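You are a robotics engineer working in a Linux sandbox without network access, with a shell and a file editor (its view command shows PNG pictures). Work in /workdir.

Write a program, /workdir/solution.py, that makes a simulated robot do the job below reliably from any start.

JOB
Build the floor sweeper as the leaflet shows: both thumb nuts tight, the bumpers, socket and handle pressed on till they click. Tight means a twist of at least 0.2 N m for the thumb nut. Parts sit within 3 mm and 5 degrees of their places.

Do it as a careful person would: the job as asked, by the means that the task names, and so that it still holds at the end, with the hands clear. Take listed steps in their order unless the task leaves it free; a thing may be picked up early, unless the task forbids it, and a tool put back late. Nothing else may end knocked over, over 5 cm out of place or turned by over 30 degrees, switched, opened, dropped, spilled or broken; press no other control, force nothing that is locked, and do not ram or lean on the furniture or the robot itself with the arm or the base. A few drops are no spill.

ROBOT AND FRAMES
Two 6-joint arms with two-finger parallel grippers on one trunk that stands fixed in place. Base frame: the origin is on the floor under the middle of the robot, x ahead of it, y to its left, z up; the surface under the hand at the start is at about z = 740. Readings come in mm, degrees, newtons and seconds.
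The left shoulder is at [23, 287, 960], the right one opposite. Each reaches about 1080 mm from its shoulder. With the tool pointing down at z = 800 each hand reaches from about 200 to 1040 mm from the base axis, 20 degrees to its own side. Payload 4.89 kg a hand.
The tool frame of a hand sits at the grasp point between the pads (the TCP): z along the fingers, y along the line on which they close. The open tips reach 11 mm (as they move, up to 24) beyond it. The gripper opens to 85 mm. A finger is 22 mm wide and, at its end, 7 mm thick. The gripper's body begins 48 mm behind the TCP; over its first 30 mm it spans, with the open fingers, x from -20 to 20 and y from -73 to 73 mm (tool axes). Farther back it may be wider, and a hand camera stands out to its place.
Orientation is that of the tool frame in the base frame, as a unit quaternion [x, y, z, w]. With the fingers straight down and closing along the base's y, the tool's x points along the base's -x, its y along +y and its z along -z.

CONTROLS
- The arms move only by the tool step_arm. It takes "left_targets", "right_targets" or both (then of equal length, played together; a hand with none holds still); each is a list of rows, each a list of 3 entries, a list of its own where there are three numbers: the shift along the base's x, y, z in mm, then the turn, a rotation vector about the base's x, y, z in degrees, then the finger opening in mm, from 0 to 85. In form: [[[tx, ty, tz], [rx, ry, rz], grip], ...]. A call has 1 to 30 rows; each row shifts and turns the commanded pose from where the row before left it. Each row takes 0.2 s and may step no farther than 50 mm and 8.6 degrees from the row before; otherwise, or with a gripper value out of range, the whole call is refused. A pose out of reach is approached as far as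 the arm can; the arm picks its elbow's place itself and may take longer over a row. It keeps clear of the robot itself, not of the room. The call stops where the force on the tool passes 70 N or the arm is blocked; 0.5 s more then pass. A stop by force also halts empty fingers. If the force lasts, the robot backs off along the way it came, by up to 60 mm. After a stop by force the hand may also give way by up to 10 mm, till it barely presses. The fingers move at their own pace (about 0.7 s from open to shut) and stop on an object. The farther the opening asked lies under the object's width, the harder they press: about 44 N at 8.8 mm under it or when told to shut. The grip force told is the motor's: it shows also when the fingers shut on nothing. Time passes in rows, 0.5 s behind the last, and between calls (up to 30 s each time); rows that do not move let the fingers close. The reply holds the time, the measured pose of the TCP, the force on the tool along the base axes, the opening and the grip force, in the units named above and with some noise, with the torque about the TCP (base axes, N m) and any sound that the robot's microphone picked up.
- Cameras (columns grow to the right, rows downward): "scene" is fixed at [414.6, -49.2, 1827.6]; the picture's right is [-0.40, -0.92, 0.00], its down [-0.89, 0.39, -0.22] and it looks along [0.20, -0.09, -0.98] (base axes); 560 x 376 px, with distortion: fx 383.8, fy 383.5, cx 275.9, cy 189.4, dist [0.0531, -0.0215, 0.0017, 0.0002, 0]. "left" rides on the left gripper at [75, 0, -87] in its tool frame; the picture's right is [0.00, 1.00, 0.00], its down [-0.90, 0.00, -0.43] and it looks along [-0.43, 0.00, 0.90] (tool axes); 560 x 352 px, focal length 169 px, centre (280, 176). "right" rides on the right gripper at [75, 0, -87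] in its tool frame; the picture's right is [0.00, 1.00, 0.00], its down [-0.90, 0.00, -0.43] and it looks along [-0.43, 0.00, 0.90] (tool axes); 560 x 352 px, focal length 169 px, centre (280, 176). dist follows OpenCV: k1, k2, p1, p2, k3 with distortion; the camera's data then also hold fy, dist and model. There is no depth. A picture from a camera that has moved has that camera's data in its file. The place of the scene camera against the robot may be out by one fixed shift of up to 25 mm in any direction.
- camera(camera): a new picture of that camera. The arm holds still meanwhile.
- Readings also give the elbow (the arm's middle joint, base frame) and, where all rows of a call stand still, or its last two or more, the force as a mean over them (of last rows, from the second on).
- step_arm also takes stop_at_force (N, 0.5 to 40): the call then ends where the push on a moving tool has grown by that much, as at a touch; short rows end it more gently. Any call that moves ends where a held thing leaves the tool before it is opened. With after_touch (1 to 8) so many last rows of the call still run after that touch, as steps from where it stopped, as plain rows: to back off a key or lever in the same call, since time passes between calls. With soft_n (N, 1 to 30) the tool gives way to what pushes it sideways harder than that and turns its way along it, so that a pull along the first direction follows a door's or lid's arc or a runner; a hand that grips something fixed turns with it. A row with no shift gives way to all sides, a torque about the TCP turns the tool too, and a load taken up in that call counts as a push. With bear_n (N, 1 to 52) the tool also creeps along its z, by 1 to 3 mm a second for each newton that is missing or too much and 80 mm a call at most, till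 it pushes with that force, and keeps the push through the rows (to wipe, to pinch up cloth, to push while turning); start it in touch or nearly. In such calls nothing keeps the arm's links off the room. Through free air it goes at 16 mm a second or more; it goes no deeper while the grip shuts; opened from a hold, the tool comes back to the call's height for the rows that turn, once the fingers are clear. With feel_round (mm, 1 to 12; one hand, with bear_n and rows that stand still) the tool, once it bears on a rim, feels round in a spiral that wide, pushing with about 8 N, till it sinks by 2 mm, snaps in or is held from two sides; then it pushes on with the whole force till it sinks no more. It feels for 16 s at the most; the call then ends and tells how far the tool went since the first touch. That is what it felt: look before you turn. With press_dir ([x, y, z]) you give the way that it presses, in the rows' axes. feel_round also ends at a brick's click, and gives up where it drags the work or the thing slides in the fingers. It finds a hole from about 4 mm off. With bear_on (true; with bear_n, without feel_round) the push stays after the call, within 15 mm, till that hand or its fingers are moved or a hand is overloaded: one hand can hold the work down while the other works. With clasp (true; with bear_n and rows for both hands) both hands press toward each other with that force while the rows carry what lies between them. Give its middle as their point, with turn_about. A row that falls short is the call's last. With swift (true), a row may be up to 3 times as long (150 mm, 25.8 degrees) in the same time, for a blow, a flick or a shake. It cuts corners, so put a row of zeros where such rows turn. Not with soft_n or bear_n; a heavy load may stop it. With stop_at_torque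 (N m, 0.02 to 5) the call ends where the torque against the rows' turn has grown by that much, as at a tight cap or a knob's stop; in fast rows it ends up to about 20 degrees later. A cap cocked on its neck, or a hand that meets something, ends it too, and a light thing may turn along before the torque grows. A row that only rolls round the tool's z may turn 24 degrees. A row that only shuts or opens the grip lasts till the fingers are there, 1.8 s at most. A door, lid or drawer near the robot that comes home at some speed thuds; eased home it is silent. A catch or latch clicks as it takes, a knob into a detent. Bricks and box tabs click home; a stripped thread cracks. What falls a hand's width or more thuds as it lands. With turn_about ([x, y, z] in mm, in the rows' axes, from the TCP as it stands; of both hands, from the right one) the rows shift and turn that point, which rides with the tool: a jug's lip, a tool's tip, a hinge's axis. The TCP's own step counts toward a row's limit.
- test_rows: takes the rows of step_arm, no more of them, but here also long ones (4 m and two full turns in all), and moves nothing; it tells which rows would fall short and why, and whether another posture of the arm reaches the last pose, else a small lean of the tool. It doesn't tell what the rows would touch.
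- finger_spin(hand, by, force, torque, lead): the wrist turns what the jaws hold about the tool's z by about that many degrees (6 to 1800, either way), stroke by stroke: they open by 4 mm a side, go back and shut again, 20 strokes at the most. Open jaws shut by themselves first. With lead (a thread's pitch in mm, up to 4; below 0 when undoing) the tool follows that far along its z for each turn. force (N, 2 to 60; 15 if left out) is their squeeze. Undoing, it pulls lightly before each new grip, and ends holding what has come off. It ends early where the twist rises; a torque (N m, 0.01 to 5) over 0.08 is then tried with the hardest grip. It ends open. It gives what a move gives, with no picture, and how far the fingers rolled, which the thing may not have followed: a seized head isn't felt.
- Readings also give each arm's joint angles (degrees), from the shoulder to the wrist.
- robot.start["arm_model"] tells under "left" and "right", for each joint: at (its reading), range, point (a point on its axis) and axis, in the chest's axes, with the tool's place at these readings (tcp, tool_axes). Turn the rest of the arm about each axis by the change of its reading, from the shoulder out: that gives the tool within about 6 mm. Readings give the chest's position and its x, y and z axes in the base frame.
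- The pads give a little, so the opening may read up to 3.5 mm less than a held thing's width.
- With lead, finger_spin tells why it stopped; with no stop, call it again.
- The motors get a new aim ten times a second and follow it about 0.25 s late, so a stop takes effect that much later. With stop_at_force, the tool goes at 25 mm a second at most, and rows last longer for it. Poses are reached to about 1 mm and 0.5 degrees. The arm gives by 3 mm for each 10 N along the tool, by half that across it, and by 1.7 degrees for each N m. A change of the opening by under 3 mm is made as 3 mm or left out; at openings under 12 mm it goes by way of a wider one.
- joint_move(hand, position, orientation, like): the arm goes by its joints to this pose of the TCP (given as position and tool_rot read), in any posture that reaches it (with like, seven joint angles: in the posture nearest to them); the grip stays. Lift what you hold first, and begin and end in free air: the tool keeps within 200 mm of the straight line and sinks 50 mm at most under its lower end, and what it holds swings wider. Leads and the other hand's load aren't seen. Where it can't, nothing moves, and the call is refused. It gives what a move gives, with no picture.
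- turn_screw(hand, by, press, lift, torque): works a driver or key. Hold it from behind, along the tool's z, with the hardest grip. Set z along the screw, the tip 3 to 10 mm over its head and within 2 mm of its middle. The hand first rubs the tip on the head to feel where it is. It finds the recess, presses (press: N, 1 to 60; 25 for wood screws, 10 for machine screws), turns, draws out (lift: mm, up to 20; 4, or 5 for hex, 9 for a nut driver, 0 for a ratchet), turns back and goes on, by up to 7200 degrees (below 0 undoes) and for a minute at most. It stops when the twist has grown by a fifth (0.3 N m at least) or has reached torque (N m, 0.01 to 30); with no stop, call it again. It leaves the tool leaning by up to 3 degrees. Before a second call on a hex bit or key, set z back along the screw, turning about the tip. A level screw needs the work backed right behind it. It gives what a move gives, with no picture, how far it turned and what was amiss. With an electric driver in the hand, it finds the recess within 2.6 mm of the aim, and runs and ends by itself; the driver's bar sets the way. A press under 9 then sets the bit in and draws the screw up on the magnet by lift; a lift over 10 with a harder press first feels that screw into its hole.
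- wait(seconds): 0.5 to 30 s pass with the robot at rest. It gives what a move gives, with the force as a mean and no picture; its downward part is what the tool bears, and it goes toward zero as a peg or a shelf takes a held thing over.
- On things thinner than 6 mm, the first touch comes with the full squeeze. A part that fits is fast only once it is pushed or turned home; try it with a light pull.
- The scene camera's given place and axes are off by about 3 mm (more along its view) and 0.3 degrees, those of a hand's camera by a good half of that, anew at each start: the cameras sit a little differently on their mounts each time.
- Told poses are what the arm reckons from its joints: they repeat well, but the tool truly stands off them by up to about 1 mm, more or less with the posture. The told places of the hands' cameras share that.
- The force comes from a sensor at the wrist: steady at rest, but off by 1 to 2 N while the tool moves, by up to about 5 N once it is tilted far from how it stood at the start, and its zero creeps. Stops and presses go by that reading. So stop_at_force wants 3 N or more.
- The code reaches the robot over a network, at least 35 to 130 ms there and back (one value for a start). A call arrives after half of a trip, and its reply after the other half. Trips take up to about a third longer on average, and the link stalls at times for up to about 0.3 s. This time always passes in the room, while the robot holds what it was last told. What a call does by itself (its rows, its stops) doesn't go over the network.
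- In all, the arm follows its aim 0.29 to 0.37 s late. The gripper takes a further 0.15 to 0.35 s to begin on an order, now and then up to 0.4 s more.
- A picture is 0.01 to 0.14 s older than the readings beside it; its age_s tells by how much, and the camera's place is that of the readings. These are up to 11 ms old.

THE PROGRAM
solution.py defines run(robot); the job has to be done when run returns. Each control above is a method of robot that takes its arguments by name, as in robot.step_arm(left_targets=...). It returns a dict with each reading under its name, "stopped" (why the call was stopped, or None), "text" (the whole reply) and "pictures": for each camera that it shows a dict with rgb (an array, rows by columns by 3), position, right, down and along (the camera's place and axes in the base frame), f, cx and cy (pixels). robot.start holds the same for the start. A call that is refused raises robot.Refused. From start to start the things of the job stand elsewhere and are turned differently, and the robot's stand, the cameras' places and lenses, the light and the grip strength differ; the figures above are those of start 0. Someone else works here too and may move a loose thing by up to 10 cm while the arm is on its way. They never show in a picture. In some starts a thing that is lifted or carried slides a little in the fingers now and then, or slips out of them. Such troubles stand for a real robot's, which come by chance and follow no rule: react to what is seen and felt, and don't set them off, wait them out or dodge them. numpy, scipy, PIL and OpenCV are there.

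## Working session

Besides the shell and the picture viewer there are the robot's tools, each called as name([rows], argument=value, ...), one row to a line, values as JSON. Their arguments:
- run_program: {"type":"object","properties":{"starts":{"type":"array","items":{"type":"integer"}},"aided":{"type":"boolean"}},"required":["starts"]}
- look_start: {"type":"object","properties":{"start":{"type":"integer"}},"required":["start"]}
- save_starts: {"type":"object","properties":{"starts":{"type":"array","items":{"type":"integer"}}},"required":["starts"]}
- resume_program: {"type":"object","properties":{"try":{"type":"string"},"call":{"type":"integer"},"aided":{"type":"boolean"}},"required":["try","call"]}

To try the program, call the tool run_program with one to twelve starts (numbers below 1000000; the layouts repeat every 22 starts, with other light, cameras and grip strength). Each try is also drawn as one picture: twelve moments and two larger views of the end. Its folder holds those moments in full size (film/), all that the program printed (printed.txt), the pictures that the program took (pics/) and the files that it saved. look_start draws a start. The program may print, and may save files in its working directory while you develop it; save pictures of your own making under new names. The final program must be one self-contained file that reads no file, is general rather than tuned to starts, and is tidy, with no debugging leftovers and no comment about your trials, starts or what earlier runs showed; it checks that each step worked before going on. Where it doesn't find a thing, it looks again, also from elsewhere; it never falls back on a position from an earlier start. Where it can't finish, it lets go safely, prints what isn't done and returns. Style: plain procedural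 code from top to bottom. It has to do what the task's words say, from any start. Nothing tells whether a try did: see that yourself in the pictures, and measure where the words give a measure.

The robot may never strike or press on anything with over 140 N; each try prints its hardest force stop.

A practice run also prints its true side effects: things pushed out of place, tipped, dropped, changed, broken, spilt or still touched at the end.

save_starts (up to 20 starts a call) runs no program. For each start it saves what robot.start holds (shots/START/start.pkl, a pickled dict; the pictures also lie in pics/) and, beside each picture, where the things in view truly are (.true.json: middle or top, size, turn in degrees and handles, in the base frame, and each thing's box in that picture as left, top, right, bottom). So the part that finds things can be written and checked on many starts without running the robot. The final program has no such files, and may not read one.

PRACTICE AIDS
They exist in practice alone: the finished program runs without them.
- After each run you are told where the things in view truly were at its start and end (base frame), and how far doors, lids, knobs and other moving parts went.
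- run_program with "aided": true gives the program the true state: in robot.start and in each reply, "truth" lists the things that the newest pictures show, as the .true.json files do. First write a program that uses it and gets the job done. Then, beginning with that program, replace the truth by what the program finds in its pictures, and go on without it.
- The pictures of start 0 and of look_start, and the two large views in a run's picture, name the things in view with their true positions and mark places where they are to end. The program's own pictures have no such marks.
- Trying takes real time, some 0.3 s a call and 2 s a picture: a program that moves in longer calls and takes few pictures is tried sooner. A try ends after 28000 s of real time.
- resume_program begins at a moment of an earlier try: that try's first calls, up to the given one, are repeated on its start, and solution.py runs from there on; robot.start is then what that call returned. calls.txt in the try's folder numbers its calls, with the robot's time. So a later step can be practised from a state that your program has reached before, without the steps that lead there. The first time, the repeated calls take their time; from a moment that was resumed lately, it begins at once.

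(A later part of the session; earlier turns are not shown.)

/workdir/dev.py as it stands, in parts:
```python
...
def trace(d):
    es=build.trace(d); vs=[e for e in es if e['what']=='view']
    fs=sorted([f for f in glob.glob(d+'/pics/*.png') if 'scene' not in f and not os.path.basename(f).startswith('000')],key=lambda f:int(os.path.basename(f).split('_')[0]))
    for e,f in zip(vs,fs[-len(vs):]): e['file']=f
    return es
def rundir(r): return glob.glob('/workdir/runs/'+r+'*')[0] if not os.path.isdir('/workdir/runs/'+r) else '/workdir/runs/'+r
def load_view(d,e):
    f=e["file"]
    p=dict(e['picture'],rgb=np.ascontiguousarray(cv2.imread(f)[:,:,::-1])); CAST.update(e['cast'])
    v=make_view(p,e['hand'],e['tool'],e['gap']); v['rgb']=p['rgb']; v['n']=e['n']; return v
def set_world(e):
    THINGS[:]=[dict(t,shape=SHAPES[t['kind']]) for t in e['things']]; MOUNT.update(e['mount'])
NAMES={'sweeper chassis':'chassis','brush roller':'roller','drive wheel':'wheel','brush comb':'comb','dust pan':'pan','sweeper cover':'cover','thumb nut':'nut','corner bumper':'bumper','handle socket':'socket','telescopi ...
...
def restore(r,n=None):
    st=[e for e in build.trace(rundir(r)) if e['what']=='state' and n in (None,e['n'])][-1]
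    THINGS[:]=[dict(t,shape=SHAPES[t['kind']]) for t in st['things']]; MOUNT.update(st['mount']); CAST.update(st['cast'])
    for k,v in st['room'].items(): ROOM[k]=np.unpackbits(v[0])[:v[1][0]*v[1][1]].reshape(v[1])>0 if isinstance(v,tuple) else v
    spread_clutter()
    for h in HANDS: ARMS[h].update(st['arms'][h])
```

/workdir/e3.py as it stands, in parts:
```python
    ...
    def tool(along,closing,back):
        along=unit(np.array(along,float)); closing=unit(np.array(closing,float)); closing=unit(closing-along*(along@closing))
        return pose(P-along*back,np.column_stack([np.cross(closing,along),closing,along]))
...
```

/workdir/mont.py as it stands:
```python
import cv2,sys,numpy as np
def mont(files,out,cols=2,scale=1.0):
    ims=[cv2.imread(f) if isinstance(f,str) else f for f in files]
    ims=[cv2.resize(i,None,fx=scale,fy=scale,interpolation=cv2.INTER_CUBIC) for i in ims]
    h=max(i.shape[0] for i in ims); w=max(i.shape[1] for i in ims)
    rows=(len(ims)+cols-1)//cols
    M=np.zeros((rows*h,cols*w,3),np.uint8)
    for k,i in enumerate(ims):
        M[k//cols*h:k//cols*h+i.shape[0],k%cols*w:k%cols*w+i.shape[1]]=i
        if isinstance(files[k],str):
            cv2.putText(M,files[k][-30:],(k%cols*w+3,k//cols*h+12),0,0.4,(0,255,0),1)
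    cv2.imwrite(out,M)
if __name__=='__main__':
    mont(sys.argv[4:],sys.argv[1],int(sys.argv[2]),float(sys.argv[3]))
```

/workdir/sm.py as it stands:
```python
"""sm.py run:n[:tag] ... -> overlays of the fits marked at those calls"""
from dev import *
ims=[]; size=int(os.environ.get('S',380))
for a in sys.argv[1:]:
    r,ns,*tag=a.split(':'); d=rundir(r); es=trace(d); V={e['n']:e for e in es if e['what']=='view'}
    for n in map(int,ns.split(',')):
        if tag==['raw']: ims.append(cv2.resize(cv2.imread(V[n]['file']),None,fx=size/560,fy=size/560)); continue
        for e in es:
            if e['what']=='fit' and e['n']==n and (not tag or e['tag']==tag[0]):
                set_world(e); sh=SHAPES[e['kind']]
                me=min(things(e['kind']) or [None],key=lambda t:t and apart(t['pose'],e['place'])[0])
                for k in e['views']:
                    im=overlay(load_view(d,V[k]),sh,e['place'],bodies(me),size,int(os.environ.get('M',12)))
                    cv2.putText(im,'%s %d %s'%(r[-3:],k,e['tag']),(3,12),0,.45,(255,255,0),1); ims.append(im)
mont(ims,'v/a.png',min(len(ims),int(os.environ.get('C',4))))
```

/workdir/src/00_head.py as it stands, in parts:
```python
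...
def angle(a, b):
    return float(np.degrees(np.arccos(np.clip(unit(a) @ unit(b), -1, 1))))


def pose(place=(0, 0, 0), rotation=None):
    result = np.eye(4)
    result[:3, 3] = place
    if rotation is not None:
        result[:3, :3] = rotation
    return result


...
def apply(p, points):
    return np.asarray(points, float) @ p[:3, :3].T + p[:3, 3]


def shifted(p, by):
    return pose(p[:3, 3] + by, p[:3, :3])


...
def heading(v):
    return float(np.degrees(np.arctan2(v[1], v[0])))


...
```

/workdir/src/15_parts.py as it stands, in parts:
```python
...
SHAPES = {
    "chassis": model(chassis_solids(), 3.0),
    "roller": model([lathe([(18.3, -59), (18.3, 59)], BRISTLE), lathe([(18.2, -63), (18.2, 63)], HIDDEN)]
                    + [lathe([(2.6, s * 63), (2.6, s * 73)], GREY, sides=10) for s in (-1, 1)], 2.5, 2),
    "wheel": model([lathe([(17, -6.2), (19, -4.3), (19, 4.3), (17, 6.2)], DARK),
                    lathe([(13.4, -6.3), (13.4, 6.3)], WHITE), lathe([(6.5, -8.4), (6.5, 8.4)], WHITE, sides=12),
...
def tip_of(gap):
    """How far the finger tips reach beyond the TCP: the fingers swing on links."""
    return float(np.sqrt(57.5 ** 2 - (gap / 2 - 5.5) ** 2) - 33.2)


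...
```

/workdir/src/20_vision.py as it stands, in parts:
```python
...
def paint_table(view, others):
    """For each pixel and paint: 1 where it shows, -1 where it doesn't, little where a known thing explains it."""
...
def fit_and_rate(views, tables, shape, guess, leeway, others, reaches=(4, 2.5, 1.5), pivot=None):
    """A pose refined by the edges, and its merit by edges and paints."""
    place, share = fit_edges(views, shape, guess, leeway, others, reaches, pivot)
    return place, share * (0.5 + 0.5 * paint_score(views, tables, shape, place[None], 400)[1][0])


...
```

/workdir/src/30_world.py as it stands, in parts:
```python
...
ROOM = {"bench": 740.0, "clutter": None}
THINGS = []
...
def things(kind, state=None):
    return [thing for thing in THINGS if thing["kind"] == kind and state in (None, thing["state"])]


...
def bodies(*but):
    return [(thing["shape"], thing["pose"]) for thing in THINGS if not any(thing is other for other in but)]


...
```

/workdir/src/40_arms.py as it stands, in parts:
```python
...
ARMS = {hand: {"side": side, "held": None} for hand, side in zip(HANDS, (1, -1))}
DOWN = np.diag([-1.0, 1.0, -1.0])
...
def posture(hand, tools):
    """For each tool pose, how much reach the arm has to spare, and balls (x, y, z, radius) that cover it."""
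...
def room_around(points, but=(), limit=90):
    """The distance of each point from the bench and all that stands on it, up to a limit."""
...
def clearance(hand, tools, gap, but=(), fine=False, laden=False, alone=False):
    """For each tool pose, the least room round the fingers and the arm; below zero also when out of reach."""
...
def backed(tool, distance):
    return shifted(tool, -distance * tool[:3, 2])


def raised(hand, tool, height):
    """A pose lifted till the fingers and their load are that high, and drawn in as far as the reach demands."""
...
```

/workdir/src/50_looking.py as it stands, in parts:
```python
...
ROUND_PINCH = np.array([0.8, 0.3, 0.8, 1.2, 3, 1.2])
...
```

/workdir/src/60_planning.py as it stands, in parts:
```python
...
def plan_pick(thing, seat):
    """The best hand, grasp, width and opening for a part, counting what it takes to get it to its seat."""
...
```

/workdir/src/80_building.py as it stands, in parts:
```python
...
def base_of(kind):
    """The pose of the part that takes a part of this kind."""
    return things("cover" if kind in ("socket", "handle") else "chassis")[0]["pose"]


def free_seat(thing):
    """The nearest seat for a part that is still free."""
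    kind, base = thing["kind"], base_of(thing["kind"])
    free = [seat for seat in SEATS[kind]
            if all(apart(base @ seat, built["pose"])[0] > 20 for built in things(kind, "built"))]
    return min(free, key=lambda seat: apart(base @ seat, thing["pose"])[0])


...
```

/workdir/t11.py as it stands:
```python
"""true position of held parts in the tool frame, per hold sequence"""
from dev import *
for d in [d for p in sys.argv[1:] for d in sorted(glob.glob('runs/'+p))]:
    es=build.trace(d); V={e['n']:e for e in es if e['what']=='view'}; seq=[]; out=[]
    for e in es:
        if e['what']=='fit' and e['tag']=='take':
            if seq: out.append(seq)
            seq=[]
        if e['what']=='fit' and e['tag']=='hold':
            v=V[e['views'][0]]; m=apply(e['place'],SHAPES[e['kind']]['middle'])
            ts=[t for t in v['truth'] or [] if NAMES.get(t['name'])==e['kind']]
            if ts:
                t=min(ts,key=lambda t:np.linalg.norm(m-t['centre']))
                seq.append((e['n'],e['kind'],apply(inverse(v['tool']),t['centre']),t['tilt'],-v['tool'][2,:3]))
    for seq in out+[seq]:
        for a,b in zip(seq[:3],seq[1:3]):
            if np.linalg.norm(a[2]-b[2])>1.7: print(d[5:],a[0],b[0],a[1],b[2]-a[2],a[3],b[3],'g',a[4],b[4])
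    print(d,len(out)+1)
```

```bash
cd /workdir && W=230 ./lg 015_start34 418 446 all | cut -c1-200; W=200 ./lg 015_start34 453 470
```

```text
[418 989s] . step right 24 85.00 p (641.00 -147.50 812.80) F (-1.20 0.40 0.90) T (-0.07 -0.19 -0.02) gap 85.30 0.10 
[419 989s] . view right
[420 993s] . step right 17 85.00 p (634.60 -135.20 828.90) F (-0.40 0.70 0.90) T (-0.15 -0.04 -0.04) gap 85.30 0.10 
[421 993s] . view right
[421 993s] refind nut [ 620.53 -182.36 748.76] [-0.49 -0.64 0.59] (0.58 0.58) moved 2.62
[422 1005s] . step right 30 40.80 p (595.40 -214.20 835.30) F (0.00 1.40 1.50) T (-0.25 0.10 -0.10) gap 41.00 0.00 
[423 1008s] . step right 10 40.80 p (591.10 -223.40 792.50) F (0.40 1.30 1.50) T (-0.22 0.12 -0.03) gap 41.00 0.10 
[424 1008s] . view right
[424 1008s] take nut [ 0.19 -0.27 -0.1 0.01 -0.01 -0.01] 0.53
[425 1009s] . step right 2 40.80 p (596.90 -215.20 784.00) F (-0.20 1.40 2.10) T (-0.30 0.11 -0.11) gap 41.00 0.10 
[426 1011s] . step right 7 40.80 {'stop_at_force': 6} p (611.60 -195.10 764.00) F (0.00 1.40 2.30) T (-0.30 0.13 -0.10) gap 41.00 0.00 
[427 1012s] . step right 2 40.80 p (611.60 -195.10 764.10) F (-0.30 1.50 2.10) T (-0.31 0.10 -0.12) gap 41.00 0.10 
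[428 1014s] . step right 2 40.80 p (612.20 -194.20 764.10) F (-0.50 1.40 2.20) T (-0.31 0.08 -0.14) gap 41.00 0.10 
[429 1015s] . step right 2 40.80 p (612.20 -194.40 765.30) F (-0.40 1.60 2.10) T (-0.30 0.07 -0.15) gap 41.00 0.00 
[430 1016s] . step right 3 0.00 p (612.20 -194.40 765.30) F (-0.20 1.90 2.30) T (-0.34 0.07 -0.16) gap 26.60 37.80 
[431 1018s] . step right 3 0.00 p (612.00 -195.00 794.30) F (0.00 1.50 2.00) T (-0.32 0.13 -0.10) gap 26.60 37.60 
[432 1018s] . view right
[432 1018s] hold nut [ 0.35 0.06 0.42 0.01 0.75 -0.01] 0.43 0.49 0 True
[432 1018s] placing right 0.17 0.00
[433 1025s] . step right 30 0.00 p (637.50 -41.30 870.40) F (-0.90 0.00 1.30) T (-0.02 -0.11 -0.04) gap 26.60 37.90 
[434 1028s] . step right 12 0.00 p (643.00 -7.60 877.40) F (-1.30 -0.70 1.20) T (0.09 -0.19 0.00) gap 26.60 37.70 
[435 1028s] . view right
[435 1028s] hold nut [-0.23 -0.02 -0.04 -0.01 -0.33 0.01] 0.40 0.41 0 False
[435 1028s] follow cover [ 0.81 -0.71 0.19 -0. -0. 0.03] 0.94
[435 1028s] under [-0.25 0.14 -0.02 0. 0. 0.01] 0.76
[436 1030s] . step right 5 0.00 p (609.00 -36.70 852.00) F (-1.40 0.10 1.30) T (-0.01 -0.20 -0.01) gap 26.60 37.70 
[437 1032s] . step right 4 0.00 {'stop_at_force': 5} p (609.40 -36.60 833.00) F (-1.00 0.10 1.10) T (-0.01 -0.15 0.02) gap 26.60 38.10 
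[438 1032s] . view right
[438 1032s] hold nut [-0.32 0.02 -0.11 -0. -0.29 0. ] 0.35 0.38 0 False
[438 1032s] follow cover [-0.01 -0.43 -0.23 -0. -0. -0.03] 0.87
[438 1032s] under [-0.03 0.39 -0.02 0. 0. 0. ] 0.68
[439 1034s] . step right 2 0.00 p (609.20 -36.70 830.30) F (-1.10 -0.40 0.80) T (0.06 -0.17 0.00) gap 26.60 37.90 
[440 1035s] . step right 2 0.00 p (609.20 -36.70 830.30) F (-1.00 -0.40 0.80) T (0.07 -0.15 0.00) gap 26.60 37.50 
[441 1036s] . step right 2 0.00 p (609.10 -36.80 829.80) F (-1.60 -0.70 2.60) T (-0.01 -0.09 0.00) gap 26.60 38.00 
[442 1037s] . step right 7 0.00 {'stop_at_force': 6} p (608.50 -37.20 828.30) F (-1.10 0.20 1.40) T (-0.03 -0.14 0.01) gap 26.60 38.10 stopped in row 3 (right hand): TOUCH the tool got
[442 1037s] lowered nut 0 [-0.71 -0.71 16.27 -0.19 0.04 0.02] 0.00 [-1.1 0.2 1.4]
[443 1053s] . step right 4 0.00 {'bear_n': 8, 'press_dir': [0, 0, -1], 'feel_round': 3} p (609.80 -44.40 820.90) F (-1.70 -0.40 0.90) T (-0.01 -0.17 -0.01) gap 26.30 37.90 the right tool went since th
[443 1053s] felt round 8.92
[444 1055s] . step right 3 34.80 p (609.90 -44.40 821.00) F (-1.20 0.10 0.60) T (-0.03 -0.16 -0.01) gap 35.30 0.10 
[445 1056s] . step right 3 34.80 p (608.90 -44.80 856.30) F (-0.90 -0.30 0.30) T (0.04 -0.13 0.00) gap 35.30 0.00 
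[446 1058s] . step right 6 42.00 p (613.30 -34.00 837.70) F (-1.20 0.30 0.80) T (-0.03 -0.18 -0.01) gap 42.50 0.10 
[458 1084s] refind nut [628.62 -39.64 782.72] [-0.32 0.92 0.21] (0.13 0.13) moved 19.57
[462 1094s] refind nut [650.73 -40.92 747.59] [-0. -0. -1.] (0.55 0.85) moved 2.11
[465 1119s] take nut [ 0.25 -0.09 -0.08 0. 0.05 0. ] 0.79
```

```bash
cd /workdir && cat > /tmp/r43.py <<'E'
import sys; sys.path.insert(0,'/workdir')
from dev import *
import dev
restore('015_start43',284)
es=build.trace(rundir('015_start43'))
v=[e for e in es if e['what']=='view' and e['n']==291][0]
f=[e for e in es if e['what']=='fit' and e['n']==291][0]
ARMS['right'].update(tool=v['tool'],aim=v['tool'],gap=85)
ARMS['left'].update(tool=pose([400,560,1090],DOWN))
th=things('wheel','loose')[0]; th['pose']=f['place']
seat=base_of('wheel')@free_seat(th)
hand,grasp,width,opening=plan_pick(th,seat)
goal=backed(th['pose']@grasp,45); print(hand,goal,width,opening)
for h in (0,70,110,170,250):
    g=raised(hand,goal,h)
    print(h,g[:3,3],[clearance(hand,g[None],gp)[0] for gp in (85,opening)],posture(hand,g[None])[0])
    balls=posture(hand,g[None])[1]; rb=room_around(balls[:,:-6,:3])-balls[:,:-6,3]-4
    print('   ',rb.round(0))
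for t in THINGS:
    if t['state']=='fixed': print(t['kind'],t['pose'][:3,3],heading(t['pose'][:3,0]))
rows=np.flatnonzero(ROOM['top'].any(axis=1)); print(200+2*rows[[0,-1]])
E
python3 /tmp/r43.py
```

```text
   pick option right 6.216290125029934 7.832805713166114 1 38 14 0.6010089938463352 [-0.07 -0.23 -0.97]
   pick option right 6.414037903029215 7.816581001207477 1 38 14 0.748016357421875 [-0.05 -0.24 -0.97]
right [[   0.93   -0.36   -0.05  914.01]
 [  -0.36   -0.9    -0.24 -261.73]
 [   0.04    0.25   -0.97  813.56]
 [   0.      0.      0.      1.  ]] 38 52
0 [ 914.01 -261.73  813.56] [np.float64(1.053004264831543), np.float64(1.053004264831543)] [15.81]
    [[55. 64.  6. 10. 30. 36. 38. 41. 36. 38. 38. 33. 31. 31. 31. 31. 31. 31. 31.]]
70 [ 914.01 -261.73  835.  ] [np.float64(0.9773149490356445), np.float64(0.9773149490356445)] [12.92]
    [[55. 64.  6. 14. 41. 36. 38. 41. 36. 38. 38. 38. 31. 31. 31. 31. 31. 31. 31.]]
110 [ 914.01 -261.73  875.  ] [np.float64(1.3999080657958984), np.float64(1.3999080657958984)] [6.01]
    [[55. 64. 11. 35. 41. 36. 38. 41. 36. 38. 38. 38. 31. 31. 31. 31. 31. 31. 31.]]
170 [ 900.93 -264.16  935.  ] [np.float64(25.621749877929688), np.float64(14.3084716796875)] [5.02]
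    [[55. 64. 41. 43. 41. 36. 38. 41. 36. 38. 38. 38. 31. 31. 31. 31. 31. 31. 31.]]
250 [ 869.06 -270.07 1015.  ] [np.float64(30.0), np.float64(29.221016722784945)] [10.19]
    [[55. 64. 45. 43. 41. 36. 38. 41. 36. 38. 38. 38. 31. 31. 31. 31. 31. 31. 31.]]
leaflet [922.57  73.24 740.01] 1.4027749026746905
rack [ 694.69 -194.03  739.96] 0.037825303577650536
strip [840.44  60.22 739.99] 89.96300825100789
[ 306 1136]
```

```bash
cd /workdir && grep '^\[443' runs/015_start34/log.txt | cut -c150-600; python3 t13.py nut 015_start34; python3 sm.py 015_start34:432,435,438:hold 015_start34:438:raw
```

```text
17 -0.01) gap 26.30 37.90 the right tool went since the first touch: [1.2, -7.5, -7.6] | stopped in row 4 (right hand): it sank and bears again, or is held from two sides; the commanded pose is now the measured one

015_start34 421 nut refind 0.0 -0.7 0.6 tilt 0.0/0 [0.72 0.85]
424 take -0.6 -0.6 0.5 tilt 0.0/0 m 0.72
432 hold 0.0 0.2 0.5 tilt 0.0/0 0.64 0.73 0 -> 0.2 -0.1 0.1 tilt 0.5/0 [-0.4 0.1 0. -0. 0.5 -0. ]
435 hold -0.1 -0.0 0.5 tilt 54.2/54 0.59 0.59 0
438 hold 0.5 -0.4 0.1 tilt 53.9/54 0.51 0.55 0
015_start34 458 nut refind -0.2 -0.0 0.6 tilt 0.0/180 [0.19 0.85]
015_start34 462 nut refind 0.0 -0.3 0.6 tilt 0.0/180 [0.74 0.89]
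465 take -0.0 0.0 0.5 tilt 0.1/180 m 0.77
473 hold -0.0 0.0 0.5 tilt 0.1/180 0.67 0.66 0 -> 0.1 -0.0 0.4 tilt 0.4/180 [-0.1 0.1 0.1 -0.1 0.3 -0.2]
476 hold -0.0 -0.4 -0.4 tilt 59.7/59 0.47 0.49 0
479 take -0.3 -0.5 0.7 tilt 59.7/59 m 0.56
488 hold -0.3 -0.5 0.7 tilt 59.7/59 0.72 0.78 0 -> -0.7 -0.5 0.4 tilt 59.5/59 [ 0. 0. 0.4 -0. 2. 0. ]
493 hold -0.8 -0.2 0.7 tilt 0.2/2 0.48 0.49 0
496 hold 0.3 -0.4 0.7 tilt 0.2/2 0.45 0.46 0
015_start34 530 nut refind 0.1 0.0 0.6 tilt 0.0/0 [0.83 0.96]
532 take -0.0 -0.1 0.5 tilt 0.0/0 m 0.76
540 hold 0.9 -0.6 -0.5 tilt 0.0/0 0.53 0.62 0 -> -1.0 0.1 -0.5 tilt 0.7/0 [ 0. -0.2 0. -0.2 -0.7 0. ]
542 hold -0.4 -0.7 -0.5 tilt 0.2/0 0.44 0.48 0
545 hold -0.6 -0.5 -0.5 tilt 0.2/0 0.59 0.63 0 -> 0.4 0.4 -0.6 tilt 0.5/0 [ 0. -0.2 0.1 -0.1 0.8 -0. ]
```

View /workdir/v/a.png

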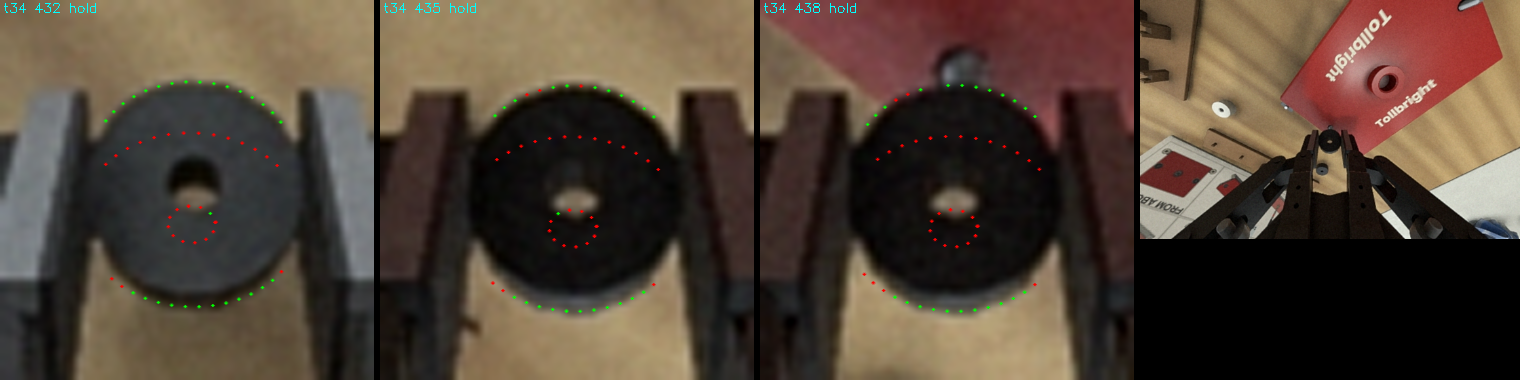

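```bash
cd /workdir && cat t9.py | head -30; cat > t16.py <<'E'
"""t16.py runs: logged fits that are off against the truth"""
from dev import *
import collections
tot=collections.Counter()
for d in [d for p in sys.argv[1:] for d in sorted(glob.glob('runs/'+p))]:
    es=build.trace(d); V={e['n']:e for e in es if e['what']=='view'}; last=None
    for e in es:
        if e['what']!='fit' or e['tag'] not in os.environ.get('T','refind,take').split(','): continue
        v=V[e['views'][-1]]; m=apply(e['place'],SHAPES[e['kind']]['middle'])
        ts=[t for t in v['truth'] or [] if NAMES.get(t['name'])==e['kind']]
        if not ts or e['kind']=='chassis': continue
        t=min(ts,key=lambda t:np.linalg.norm(m-t['centre'])); tot[e['kind']]+=1
        tilt=angle(e['place'][:3,2],Z); err=m-t['centre']
        bad=np.linalg.norm(err)>2.2
        if e['kind'] in('nut','bumper') and e['tag']!='hold': bad|=min(abs(tilt-t['tilt']),abs(180-tilt-t['tilt']) if e['kind']=='bumper' else 99)>8
        if bad: print(d[5:],e['n'],e['tag'],e['kind'],err,'tilt %.0f/%.0f'%(tilt,t['tilt']))
print(tot)
E
python3 t16.py '015*'
```

```text
"""t9.py kinds [runs-glob] : redo refind + take fits offline, compare with truth"""
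from dev import *
import multiprocessing as mp
def log(*a): pass
import dev; dev.log=log
kinds=sys.argv[1].split(','); pat=sys.argv[2:] or ['009_*','010_*']
def err(kind,place,truth):
    sh=SHAPES[kind]; m=apply(place,sh['middle'])
    ts=[t for t in truth or [] if NAMES.get(t['name'])==kind]
    if not ts: return 'no truth'
    t=min(ts,key=lambda t:np.linalg.norm(m-t['centre']))
    d=(m-t['centre']); ax=place[:3,2] if kind in ROUND else place[:3,0]
    u=unit(ax*[1,1,0]); tilt=np.degrees(np.arccos(abs(place[2,2])))
    return '%5.1f %5.1f %5.1f tilt %4.1f/%d'%(d@u,d@np.cross(Z,u),d[2],tilt,t['tilt'])
def one(d):
    out=[]; es=trace(d); V={e['n']:e for e in es if e['what']=='view'}; F=[e for e in es if e['what']=='fit']
    for i,e in enumerate(F):
        if e['tag']=='refind' and e['kind'] in kinds:
            set_world(e); kind=e['kind']; views=[load_view(d,V[k]) for k in e['views']]
            th=min(things(kind),key=lambda t:apart(t['pose'],e['place'])[0]); got=[]
            dev.log=lambda *a: got.append(a)
            t0=time.time(); ok=refind(th,views); t0=time.time()-t0
            truth=V[e['views'][-1]]['truth']
            s='%s %d %s %s | %s | %s %.1fs'%(os.path.basename(d),e['n'],kind,'ok' if ok else 'NO',err(kind,th['pose'],truth),np.round(got[-1][4],2),t0)
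            if i+1<len(F) and F[i+1]['tag']=='take':
                v=load_view(d,V[F[i+1]['n']]); p,m=last_look(th,v,[]) if 'last_look' in globals() else fit_and_rate([v],[paint_table(v,[])],th['shape'],th['pose'],(.7,.7,.4,.6,.6,.6),bodies(th),(3,2,1.5))
                s+=' | take %s m %.2f'%(err(kind,p,truth),m)
            out.append(s)
    return out
if __name__=='__main__':
015_start33 104 take wheel [-1.42  2.07  3.38] tilt 53/121
015_start33 424 take cover [0.12 2.02 1.01] tilt 0/0
015_start34 53 refind roller [34.54 -2.9  -0.78] tilt 90/28
015_start34 106 refind wheel [-74.92   7.3    5.04] tilt 90/79
015_start34 421 refind nut [0.53 0.64 1.76] tilt 54/0
015_start34 424 take nut [0.72 0.36 1.67] tilt 54/0
015_start34 458 refind nut [-22.38   1.36  35.72] tilt 78/180
015_start35 428 take nut [ 47.32 -69.06   0.55] tilt 0/0
015_start35 479 refind nut [ 59.05 -38.1    9.24] tilt 8/0
015_start36 68 refind roller [146.29  74.12   7.24] tilt 116/23
015_start36 215 refind roller [ 1.75 -6.03  2.87] tilt 87/23
015_start36 218 take roller [ 2.22 -5.93  2.85] tilt 87/23
015_start38 317 refind pan [ 1.35 72.52  0.08] tilt 0/0
015_start39 105 refind wheel [231.35 -27.06   1.39] tilt 73/90
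015_start40 610 refind bumper [2.8  0.2  6.81] tilt 17/0
015_start41 359 take cover [-1.    1.19  1.6 ] tilt 0/0
015_start41 385 refind nut [-0.55  2.11  2.45] tilt 53/0
015_start41 390 take nut [0.16 1.01 2.27] tilt 53/0
015_start44 852 refind bumper [  33.   -503.79   -3.39] tilt 90/0
015_start44 1077 refind bumper [450.81 285.45   7.68] tilt 65/0
Counter({'wheel': 142, 'bumper': 119, 'nut': 68, 'pan': 41, 'comb': 40, 'roller': 30, 'cover': 20, 'socket': 9})
```

```bash
cd /workdir && python3 t11.py '015*' '013*' | cut -c1-200; W=200 ./lg 015_start36 50 120
```

```text
015_start33 281 285 wheel [ 1.36 -1.04  0.59] 11 16 g [-0.09  0.01  1.  ] [-0.01 -0.    1.  ]
015_start33 673 676 bumper [-0.66 -1.75  0.02] 0 1 g [0.01 0.02 1.  ] [-0.01 -0.    1.  ]
015_start33 701 704 bumper [-0.45 -1.24 -1.1 ] 0 1 g [ 0.01 -0.01  1.  ] [-0.    0.01  1.  ]
runs/015_start33 26
015_start34 488 493 nut [-0.87 -1.43  1.07] 59 2 g [0.06 0.86 0.51] [ 0.02 -0.01  1.  ]
runs/015_start34 22
015_start35 153 157 wheel [-0.98 -0.74 -1.64] 62 22 g [-0.   -0.87  0.5 ] [-0. -0.  1.]
015_start35 206 210 wheel [-1.61 -0.59 -0.23] 22 10 g [0.2  0.11 0.97] [-0.  0.  1.]
015_start35 284 286 comb [-0.51  0.18  2.49] 1 1 g [-0.01 -0.    1.  ] [-0.02 -0.    1.  ]
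015_start35 379 382 pan [-1.25  2.09 -0.1 ] 0 0 g [-0.01 -0.    1.  ] [-0.01 -0.01  1.  ]
015_start35 382 385 pan [0.05 0.25 3.9 ] 0 0 g [-0.01 -0.01  1.  ] [-0.01 -0.    1.  ]
runs/015_start35 18
015_start36 83 85 roller [ 4.32 -0.29  0.35] 23 22 g [-0.    0.02  1.  ] [0.26 0.11 0.96]
runs/015_start36 3
runs/015_start37 14
015_start38 92 95 wheel [-0.6   0.19  4.57] 168 167 g [-0.04 -0.08  1.  ] [-0.01  0.    1.  ]
015_start38 133 137 wheel [-2.47  0.8  -0.32] 103 119 g [-0.01 -0.86  0.51] [0. 0. 1.]
015_start38 232 236 wheel [-1.68  1.47 -0.23] 96 94 g [-0.01  0.17  0.99] [0.01 0.   1.  ]
015_start38 556 558 bumper [ 1.34 -0.98 -0.49] 0 0 g [0. 0. 1.] [-0.    0.01  1.  ]
runs/015_start38 23
015_start39 452 454 cover [-0.01 -0.63  5.21] 0 0 g [0. 0. 1.] [0. 0. 1.]
runs/015_start39 18
runs/015_start40 21
015_start41 143 145 wheel [-0.01  0.42  2.66] 10 12 g [-0.11 -0.11  0.99] [-0. -0.  1.]
runs/015_start41 23
runs/015_start42 16
runs/015_start43 7
015_start44 155 160 wheel [ 0.41  2.47 -0.34] 122 132 g [ 0.17 -0.03  0.99] [-0.  0.  1.]
015_start44 203 208 wheel [0.54 1.86 0.41] 127 136 g [-0.23 -0.75  0.62] [-0.    0.01  1.  ]
015_start44 257 260 wheel [1.03 1.55 0.61] 27 30 g [ 0.09 -0.17  0.98] [ 0.01 -0.    1.  ]
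015_start44 354 356 pan [ 1.42 -1.45  0.03] 0 0 g [-0.01  0.    1.  ] [-0.01  0.    1.  ]
runs/015_start44 19
runs/013_start10 5
runs/013_start11 6
runs/013_start13 5
runs/013_start3 6
runs/013_start6 7
runs/013_start7 5
[53 173s] refind roller [ 535.41 -194.13 768.88] [ 0. -1. -0.] (0.50 0.51) moved 1.33
[55 184s] take roller [ 0.04 0.01 0.01 -0.01 -0. -0.04] 0.64
[63 195s] hold roller [ 0.91 -0.13 -1.01 0. 0.33 0.17] 0.54 0.79 0 True
[63 195s] placing right 1.29 4.00
[64 199s] TROUBLE roller the roller is no longer in the fingers
[68 207s] refind roller [555.29 -98.88 765.24] [-0.15 -0.88 -0.44] (0.01 0.01) moved 47.99
[72 219s] refind roller [ 408.59 -172.42 758.29] [ 0.47 -0.88 0. ] (0.69 0.81) moved 1.26
[75 234s] take roller [ 0.25 -0.18 0.18 0.17 -0.02 -0.16] 0.84
[83 244s] hold roller [-0.48 0.08 -0.73 -0. 0.5 0.06] 0.67 0.79 0 True
[83 244s] placing right 1.29 4.00
[85 250s] hold roller [ 0.03 0.17 -0.63 0. -0.2 0.09] 0.63 0.72 0 False
[85 250s] follow chassis [-0.51 0.15 0.12 0. -0. -0.03] 0.81
[88 258s] hold roller [-0.2 0.1 -0.38 0. 0.65 0.76] 0.38 0.46 0 False
[88 258s] follow chassis [ 0.4 -0.41 0.12 -0. -0. -0.02] 0.79
[91 262s] lowered roller 0 [-0.48 0.09 12.12 -0.02 -0.24 -0.11] 4.00 [-2.1 1. 2.3]
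[93 264s] hold roller [ 0.42 -0.13 0. 0.01 0.21 1.68] 0.24 0.38 0 False
[93 264s] follow chassis [ 0.43 0.19 0.27 -0. -0. -0.14] 0.74
[97 269s] lowered roller 1 [ 0.48 0.43 12.02 -0.11 -0.32 0.19] 4.00 [-0.1 -0.4 0.1]
[99 270s] hold roller [ 0.14 -0.11 0.1 0.01 -0.59 1.29] 0.21 0.29 0 False
[99 270s] follow chassis [-0.33 -0.33 0.39 -0. -0. -0. ] 0.75
[103 276s] lowered roller 2 [-1.08 0.09 11.81 -0.18 -0.08 -0.13] 4.00 [-0.4 0.1 0.7]
[105 277s] hold roller [ 0.24 0.14 -0.26 0.01 2.79 2.23] 0.22 0.48 0 True
[105 277s] follow chassis [ 0.22 0.14 0.27 -0. -0. 0.03] 0.73
[109 282s] lowered roller 3 [ 1.38 -1.58 11.62 -0.29 -0.05 0.2 ] 4.00 [ 1.2 -0.4 1.4]
[111 284s] hold roller [ 0.02 0.42 -0.59 0.01 1.55 1.37] 0.26 0.38 0 False
[111 284s] follow chassis [-1.06 -0.01 0.18 -0. -0. 0.42] 0.77
[115 289s] lowered roller 4 [ 0.08 2.3 12.03 0.18 -0.06 0.12] 4.00 [0.8 0.9 0.3]
[116 290s] TROUBLE roller the roller does not go into its seat
[120 299s] hold roller [-0.19 0.17 -0.21 -0.1 2.44 -0.03] 0.35 0.50 0 True
[120 299s] placing right 1.67 5.00
```

```bash
cd /workdir && python3 sm.py 015_start36:83,85,88,120:hold && cat > /tmp/roll.py <<'E'
import sys; sys.path.insert(0,'/workdir')
from dev import *
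for d in sorted(glob.glob('runs/015*')):
    es=trace(d); V={e['n']:e for e in es if e['what']=='view'}; c=0
    for e in es:
        if e['what']=='fit' and e['tag']=='hold' and e['kind']=='roller' and (c<3 or e['n'] in(88,93,120)):
            c+=1
            set_world(e); v=load_view(d,V[e['views'][0]]); th=things('roller')[0]; was=th['pose']; tool=v['tool']
            pads=backed(tool,6-tip_of(v['gap'])); tables=[paint_table(v,[])]
            t=[t for t in V[e['views'][0]]['truth'] if NAMES.get(t['name'])=='roller'][0]
            ax=was[:3,2]*np.sign(was[:3,2]@tool[:3,0])
            ms=[fit_and_rate([v],tables,th['shape'],shifted(was,ax*s),ROUND_PINCH/5,bodies(th),(1.5,),pads)[1] for s in np.arange(-6,6.1,1.5)]
            print(d[-2:],e['n'],'true %.1f'%((t['centre']-was[:3,3])@ax),np.round(ms,2))
E
python3 /tmp/roll.py
```

```text
33 64 true -0.1 [0.7  0.69 0.69 0.58 0.72 0.53 0.46 0.45 0.47]
33 66 true 1.4 [0.62 0.61 0.61 0.61 0.57 0.65 0.47 0.44 0.49]
33 69 true 0.7 [0.55 0.49 0.53 0.57 0.54 0.58 0.48 0.61 0.63]
34 69 true 0.4 [0.63 0.62 0.57 0.55 0.76 0.75 0.53 0.56 0.55]
34 72 true 0.5 [0.68 0.62 0.57 0.57 0.69 0.69 0.7  0.71 0.69]
34 75 true 0.8 [0.52 0.38 0.42 0.43 0.47 0.5  0.51 0.52 0.53]
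35 62 true -0.0 [0.58 0.6  0.55 0.48 0.69 0.47 0.47 0.46 0.46]
35 64 true -0.7 [0.66 0.66 0.59 0.6  0.75 0.74 0.74 0.74 0.71]
35 67 true -0.5 [0.49 0.49 0.48 0.55 0.56 0.57 0.57 0.58 0.57]
36 63 true 0.6 [0.69 0.65 0.61 0.55 0.55 0.72 0.6  0.58 0.56]
36 83 true -0.5 [0.69 0.67 0.65 0.55 0.68 0.53 0.58 0.57 0.54]
36 85 true 4.3 [0.57 0.61 0.61 0.58 0.65 0.67 0.68 0.69 0.68]
36 88 true 4.4 [0.37 0.38 0.51 0.36 0.39 0.41 0.41 0.4  0.41]
36 93 true 3.6 [0.23 0.2  0.18 0.25 0.24 0.23 0.23 0.23 0.23]
36 120 true 3.7 [0.32 0.33 0.33 0.35 0.39 0.4  0.4  0.33 0.3 ]
37 65 true -0.6 [0.68 0.65 0.68 0.61 0.75 0.55 0.51 0.52 0.51]
37 67 true 0.4 [0.62 0.66 0.65 0.57 0.65 0.73 0.74 0.72 0.71]
37 70 true 0.4 [0.58 0.51 0.62 0.57 0.71 0.69 0.71 0.72 0.72]
38 62 true -0.1 [0.51 0.54 0.51 0.53 0.59 0.57 0.46 0.49 0.47]
38 64 true -0.9 [0.44 0.43 0.45 0.43 0.52 0.55 0.57 0.55 0.55]
38 67 true -0.8 [0.41 0.36 0.39 0.4  0.48 0.51 0.51 0.52 0.49]
39 67 true -0.2 [0.58 0.57 0.59 0.52 0.64 0.45 0.49 0.47 0.47]
39 69 true 0.1 [0.53 0.56 0.51 0.43 0.64 0.66 0.67 0.69 0.67]
39 72 true 0.1 [0.44 0.35 0.44 0.47 0.43 0.46 0.46 0.49 0.49]
40 60 true -0.7 [0.75 0.74 0.65 0.57 0.76 0.53 0.57 0.56 0.55]
40 62 true -0.3 [0.63 0.59 0.76 0.71 0.8  0.79 0.79 0.79 0.8 ]
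40 65 true -0.7 [0.58 0.52 0.59 0.5  0.58 0.59 0.59 0.59 0.57]
41 65 true 0.6 [0.63 0.68 0.68 0.57 0.61 0.63 0.57 0.56 0.54]
41 67 true -0.0 [0.65 0.69 0.66 0.59 0.78 0.63 0.75 0.75 0.71]
41 70 true -0.7 [0.58 0.5  0.47 0.48 0.58 0.56 0.57 0.57 0.56]
42 64 true -0.8 [0.7  0.73 0.7  0.61 0.76 0.54 0.57 0.57 0.55]
42 66 true -0.7 [0.64 0.62 0.63 0.57 0.64 0.62 0.53 0.53 0.56]
42 69 true -0.4 [0.59 0.51 0.52 0.49 0.56 0.58 0.6  0.57 0.59]
43 61 true -0.4 [0.74 0.74 0.66 0.65 0.76 0.61 0.56 0.57 0.53]
43 63 true 0.0 [0.75 0.76 0.68 0.65 0.76 0.61 0.78 0.8  0.79]
43 66 true -0.5 [0.4  0.51 0.45 0.56 0.48 0.47 0.47 0.47 0.48]
44 63 true 0.3 [0.67 0.65 0.57 0.54 0.68 0.74 0.53 0.54 0.52]
44 65 true 0.3 [0.58 0.57 0.52 0.51 0.66 0.51 0.5  0.5  0.5 ]
44 68 true 0.2 [0.48 0.4  0.47 0.57 0.55 0.55 0.55 0.56 0.55]
```

View /workdir/v/a.png

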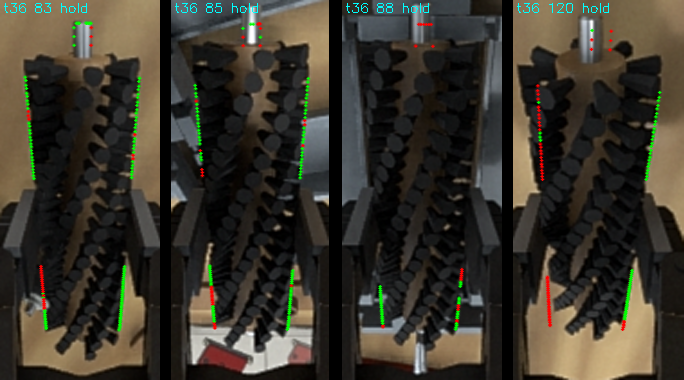

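```bash
cd /workdir && for a in "33 93 98" "33 160 164" "34 97 101" "39 95 99" "36 60 64"; do set -- $a; echo == $1; W=250 ./lg 015_start$1 $2 $3 all | sed 's/ T (.*) gap/ gap/' | cut -c1-210; done; cat runs/015_start33/printed.txt | tail -5; ls runs/015_start33
```

```text
== 33
[93 260s] . step right 2 45.00 p (526.60 -404.90 769.50) F (1.80 -3.30 2.70) gap 45.10 0.10 
[94 262s] . step right 2 45.00 p (526.60 -404.90 769.50) F (2.10 -3.60 2.70) gap 45.10 0.10 
[95 263s] . step right 3 0.00 p (526.50 -403.70 769.60) F (0.60 -2.40 1.10) gap 37.70 37.70 
[96 265s] . step right 3 0.00 p (526.50 -403.70 799.70) F (1.40 -0.20 0.10) gap 37.70 37.60 
[97 265s] . view right
[97 265s] hold wheel [-0.54 0.01 0.32 0.08 3.76 0.05] 0.34 0.39 0 True
[97 265s] placing right inf None
[97 265s] handover 0 [ 440. -120. 819.97] [-0. 0.85 -0.53] [-0. -0.85 -0.53]
[98 271s] . step right 30 0.00 p (475.70 -239.80 837.00) F (2.00 0.40 1.50) gap 0.00 30.80 stopped in row 17 (right hand): the held thing left the tool; the commanded pose is now the measured one
[98 271s] TROUBLE wheel the wheel is no longer in the fingers
== 33
[160 425s] . step right 2 52.00 p (727.50 -195.20 772.50) F (0.20 -0.30 0.00) gap 52.30 0.10 
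[161 427s] . step right 3 0.00 p (727.40 -195.20 772.60) F (0.10 -0.30 0.20) gap 37.70 37.40 
[162 428s] . step right 3 0.00 p (727.30 -195.30 802.80) F (0.10 0.00 -1.10) gap 37.70 37.30 
[163 428s] . view right
[163 428s] hold wheel [-0.08 -0.06 -0.26 -0.11 -0.04 0.06] 0.71 0.74 0 True
[163 428s] placing right inf None
[163 428s] handover 1 [ 439.77 -119.9 825.1 ] [-0.02 0.86 -0.51] [ 0.01 -0.87 -0.49]
[164 436s] . step right 23 0.00 p (439.10 -120.10 843.30) F (4.00 0.00 1.80) gap 1.20 1.70 heard: thud | stopped in row 22 (right hand): the held thing left the tool; the commanded pose is now the measured one
[164 436s] TROUBLE wheel the wheel is no longer in the fingers
== 34
[97 280s] . step right 2 52.00 p (412.30 -266.10 768.50) F (0.00 -0.40 0.90) gap 51.80 0.00 
[98 282s] . step right 3 0.00 p (412.30 -266.00 768.80) F (-0.60 -0.90 1.10) gap 37.40 37.50 
[99 283s] . step right 3 0.00 p (412.20 -266.10 799.20) F (-0.50 -1.40 0.50) gap 37.40 37.80 
[100 283s] . view right
[100 283s] hold wheel [-0.15 0.17 0.31 0.19 2.07 0.11] 0.35 0.38 0 True
[100 283s] placing right inf None
[100 283s] handover 1 [659.56 100.79 811.48] [ 0.03 0.87 -0.5 ] [-0. -0.85 -0.53]
[101 292s] . step right 29 0.00 p (659.00 100.70 834.60) F (0.10 0.20 3.00) gap 0.00 30.30 stopped in row 27 (right hand): the held thing left the tool; the commanded pose is now the measured one
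[101 292s] TROUBLE wheel the wheel is no longer in the fingers
== 39
[95 276s] . step right 30 0.00 p (534.90 -67.80 884.90) F (-2.30 0.40 3.30) gap 37.60 36.70 
[96 277s] . step right 3 0.00 p (534.80 -67.80 884.90) F (-2.30 0.60 3.30) gap 37.60 37.00 
[97 277s] . view right
[97 277s] hold wheel [ 0.03 -0.08 0.14 -0.22 0.62 0.13] 0.70 0.74 0 True
[98 284s] . step left 30 24.60 p (464.50 224.20 973.30) F (0.70 -2.10 2.30) gap 24.40 0.20 
[99 289s] . step left 24 24.60 p (505.00 16.20 901.50) F (2.40 -3.20 3.70) gap 24.40 0.00 heard: thud | stopped in row 20 (right hand): the held thing left the tool; the commanded pose is now the measured one
[99 289s] TROUBLE wheel the wheel is no longer in the fingers
== 36
[60 191s] . step right 2 50.40 p (536.00 -193.70 784.20) F (0.10 0.20 0.10) gap 50.50 0.00 
[61 194s] . step right 3 0.00 p (536.10 -193.70 784.30) F (0.50 -0.20 0.40) gap 36.50 36.30 
[62 195s] . step right 3 0.00 p (535.90 -194.00 813.80) F (0.00 -0.70 -1.00) gap 36.50 36.80 
[63 195s] . view right
[63 195s] hold roller [ 0.91 -0.13 -1.01 0. 0.33 0.17] 0.54 0.79 0 True
[63 195s] placing right 1.29 4.00
[64 199s] . step right 28 0.00 p (510.50 -84.70 882.60) F (-0.20 -0.10 0.40) gap 0.00 27.70 heard: thud | stopped in row 13 (right hand): the held thing left the tool; the commanded pose is now the measured one
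[64 199s] TROUBLE roller the roller is no longer in the fingers
socket: no socket was found
socket: no socket was found
socket: no socket was found
Not built in: socket, handle.
calls 1525 clock 3716.2 real 5877 cpu 446
calls.txt
film
film.png
log.txt
pics
printed.txt
solution.py
trace.pkl
```

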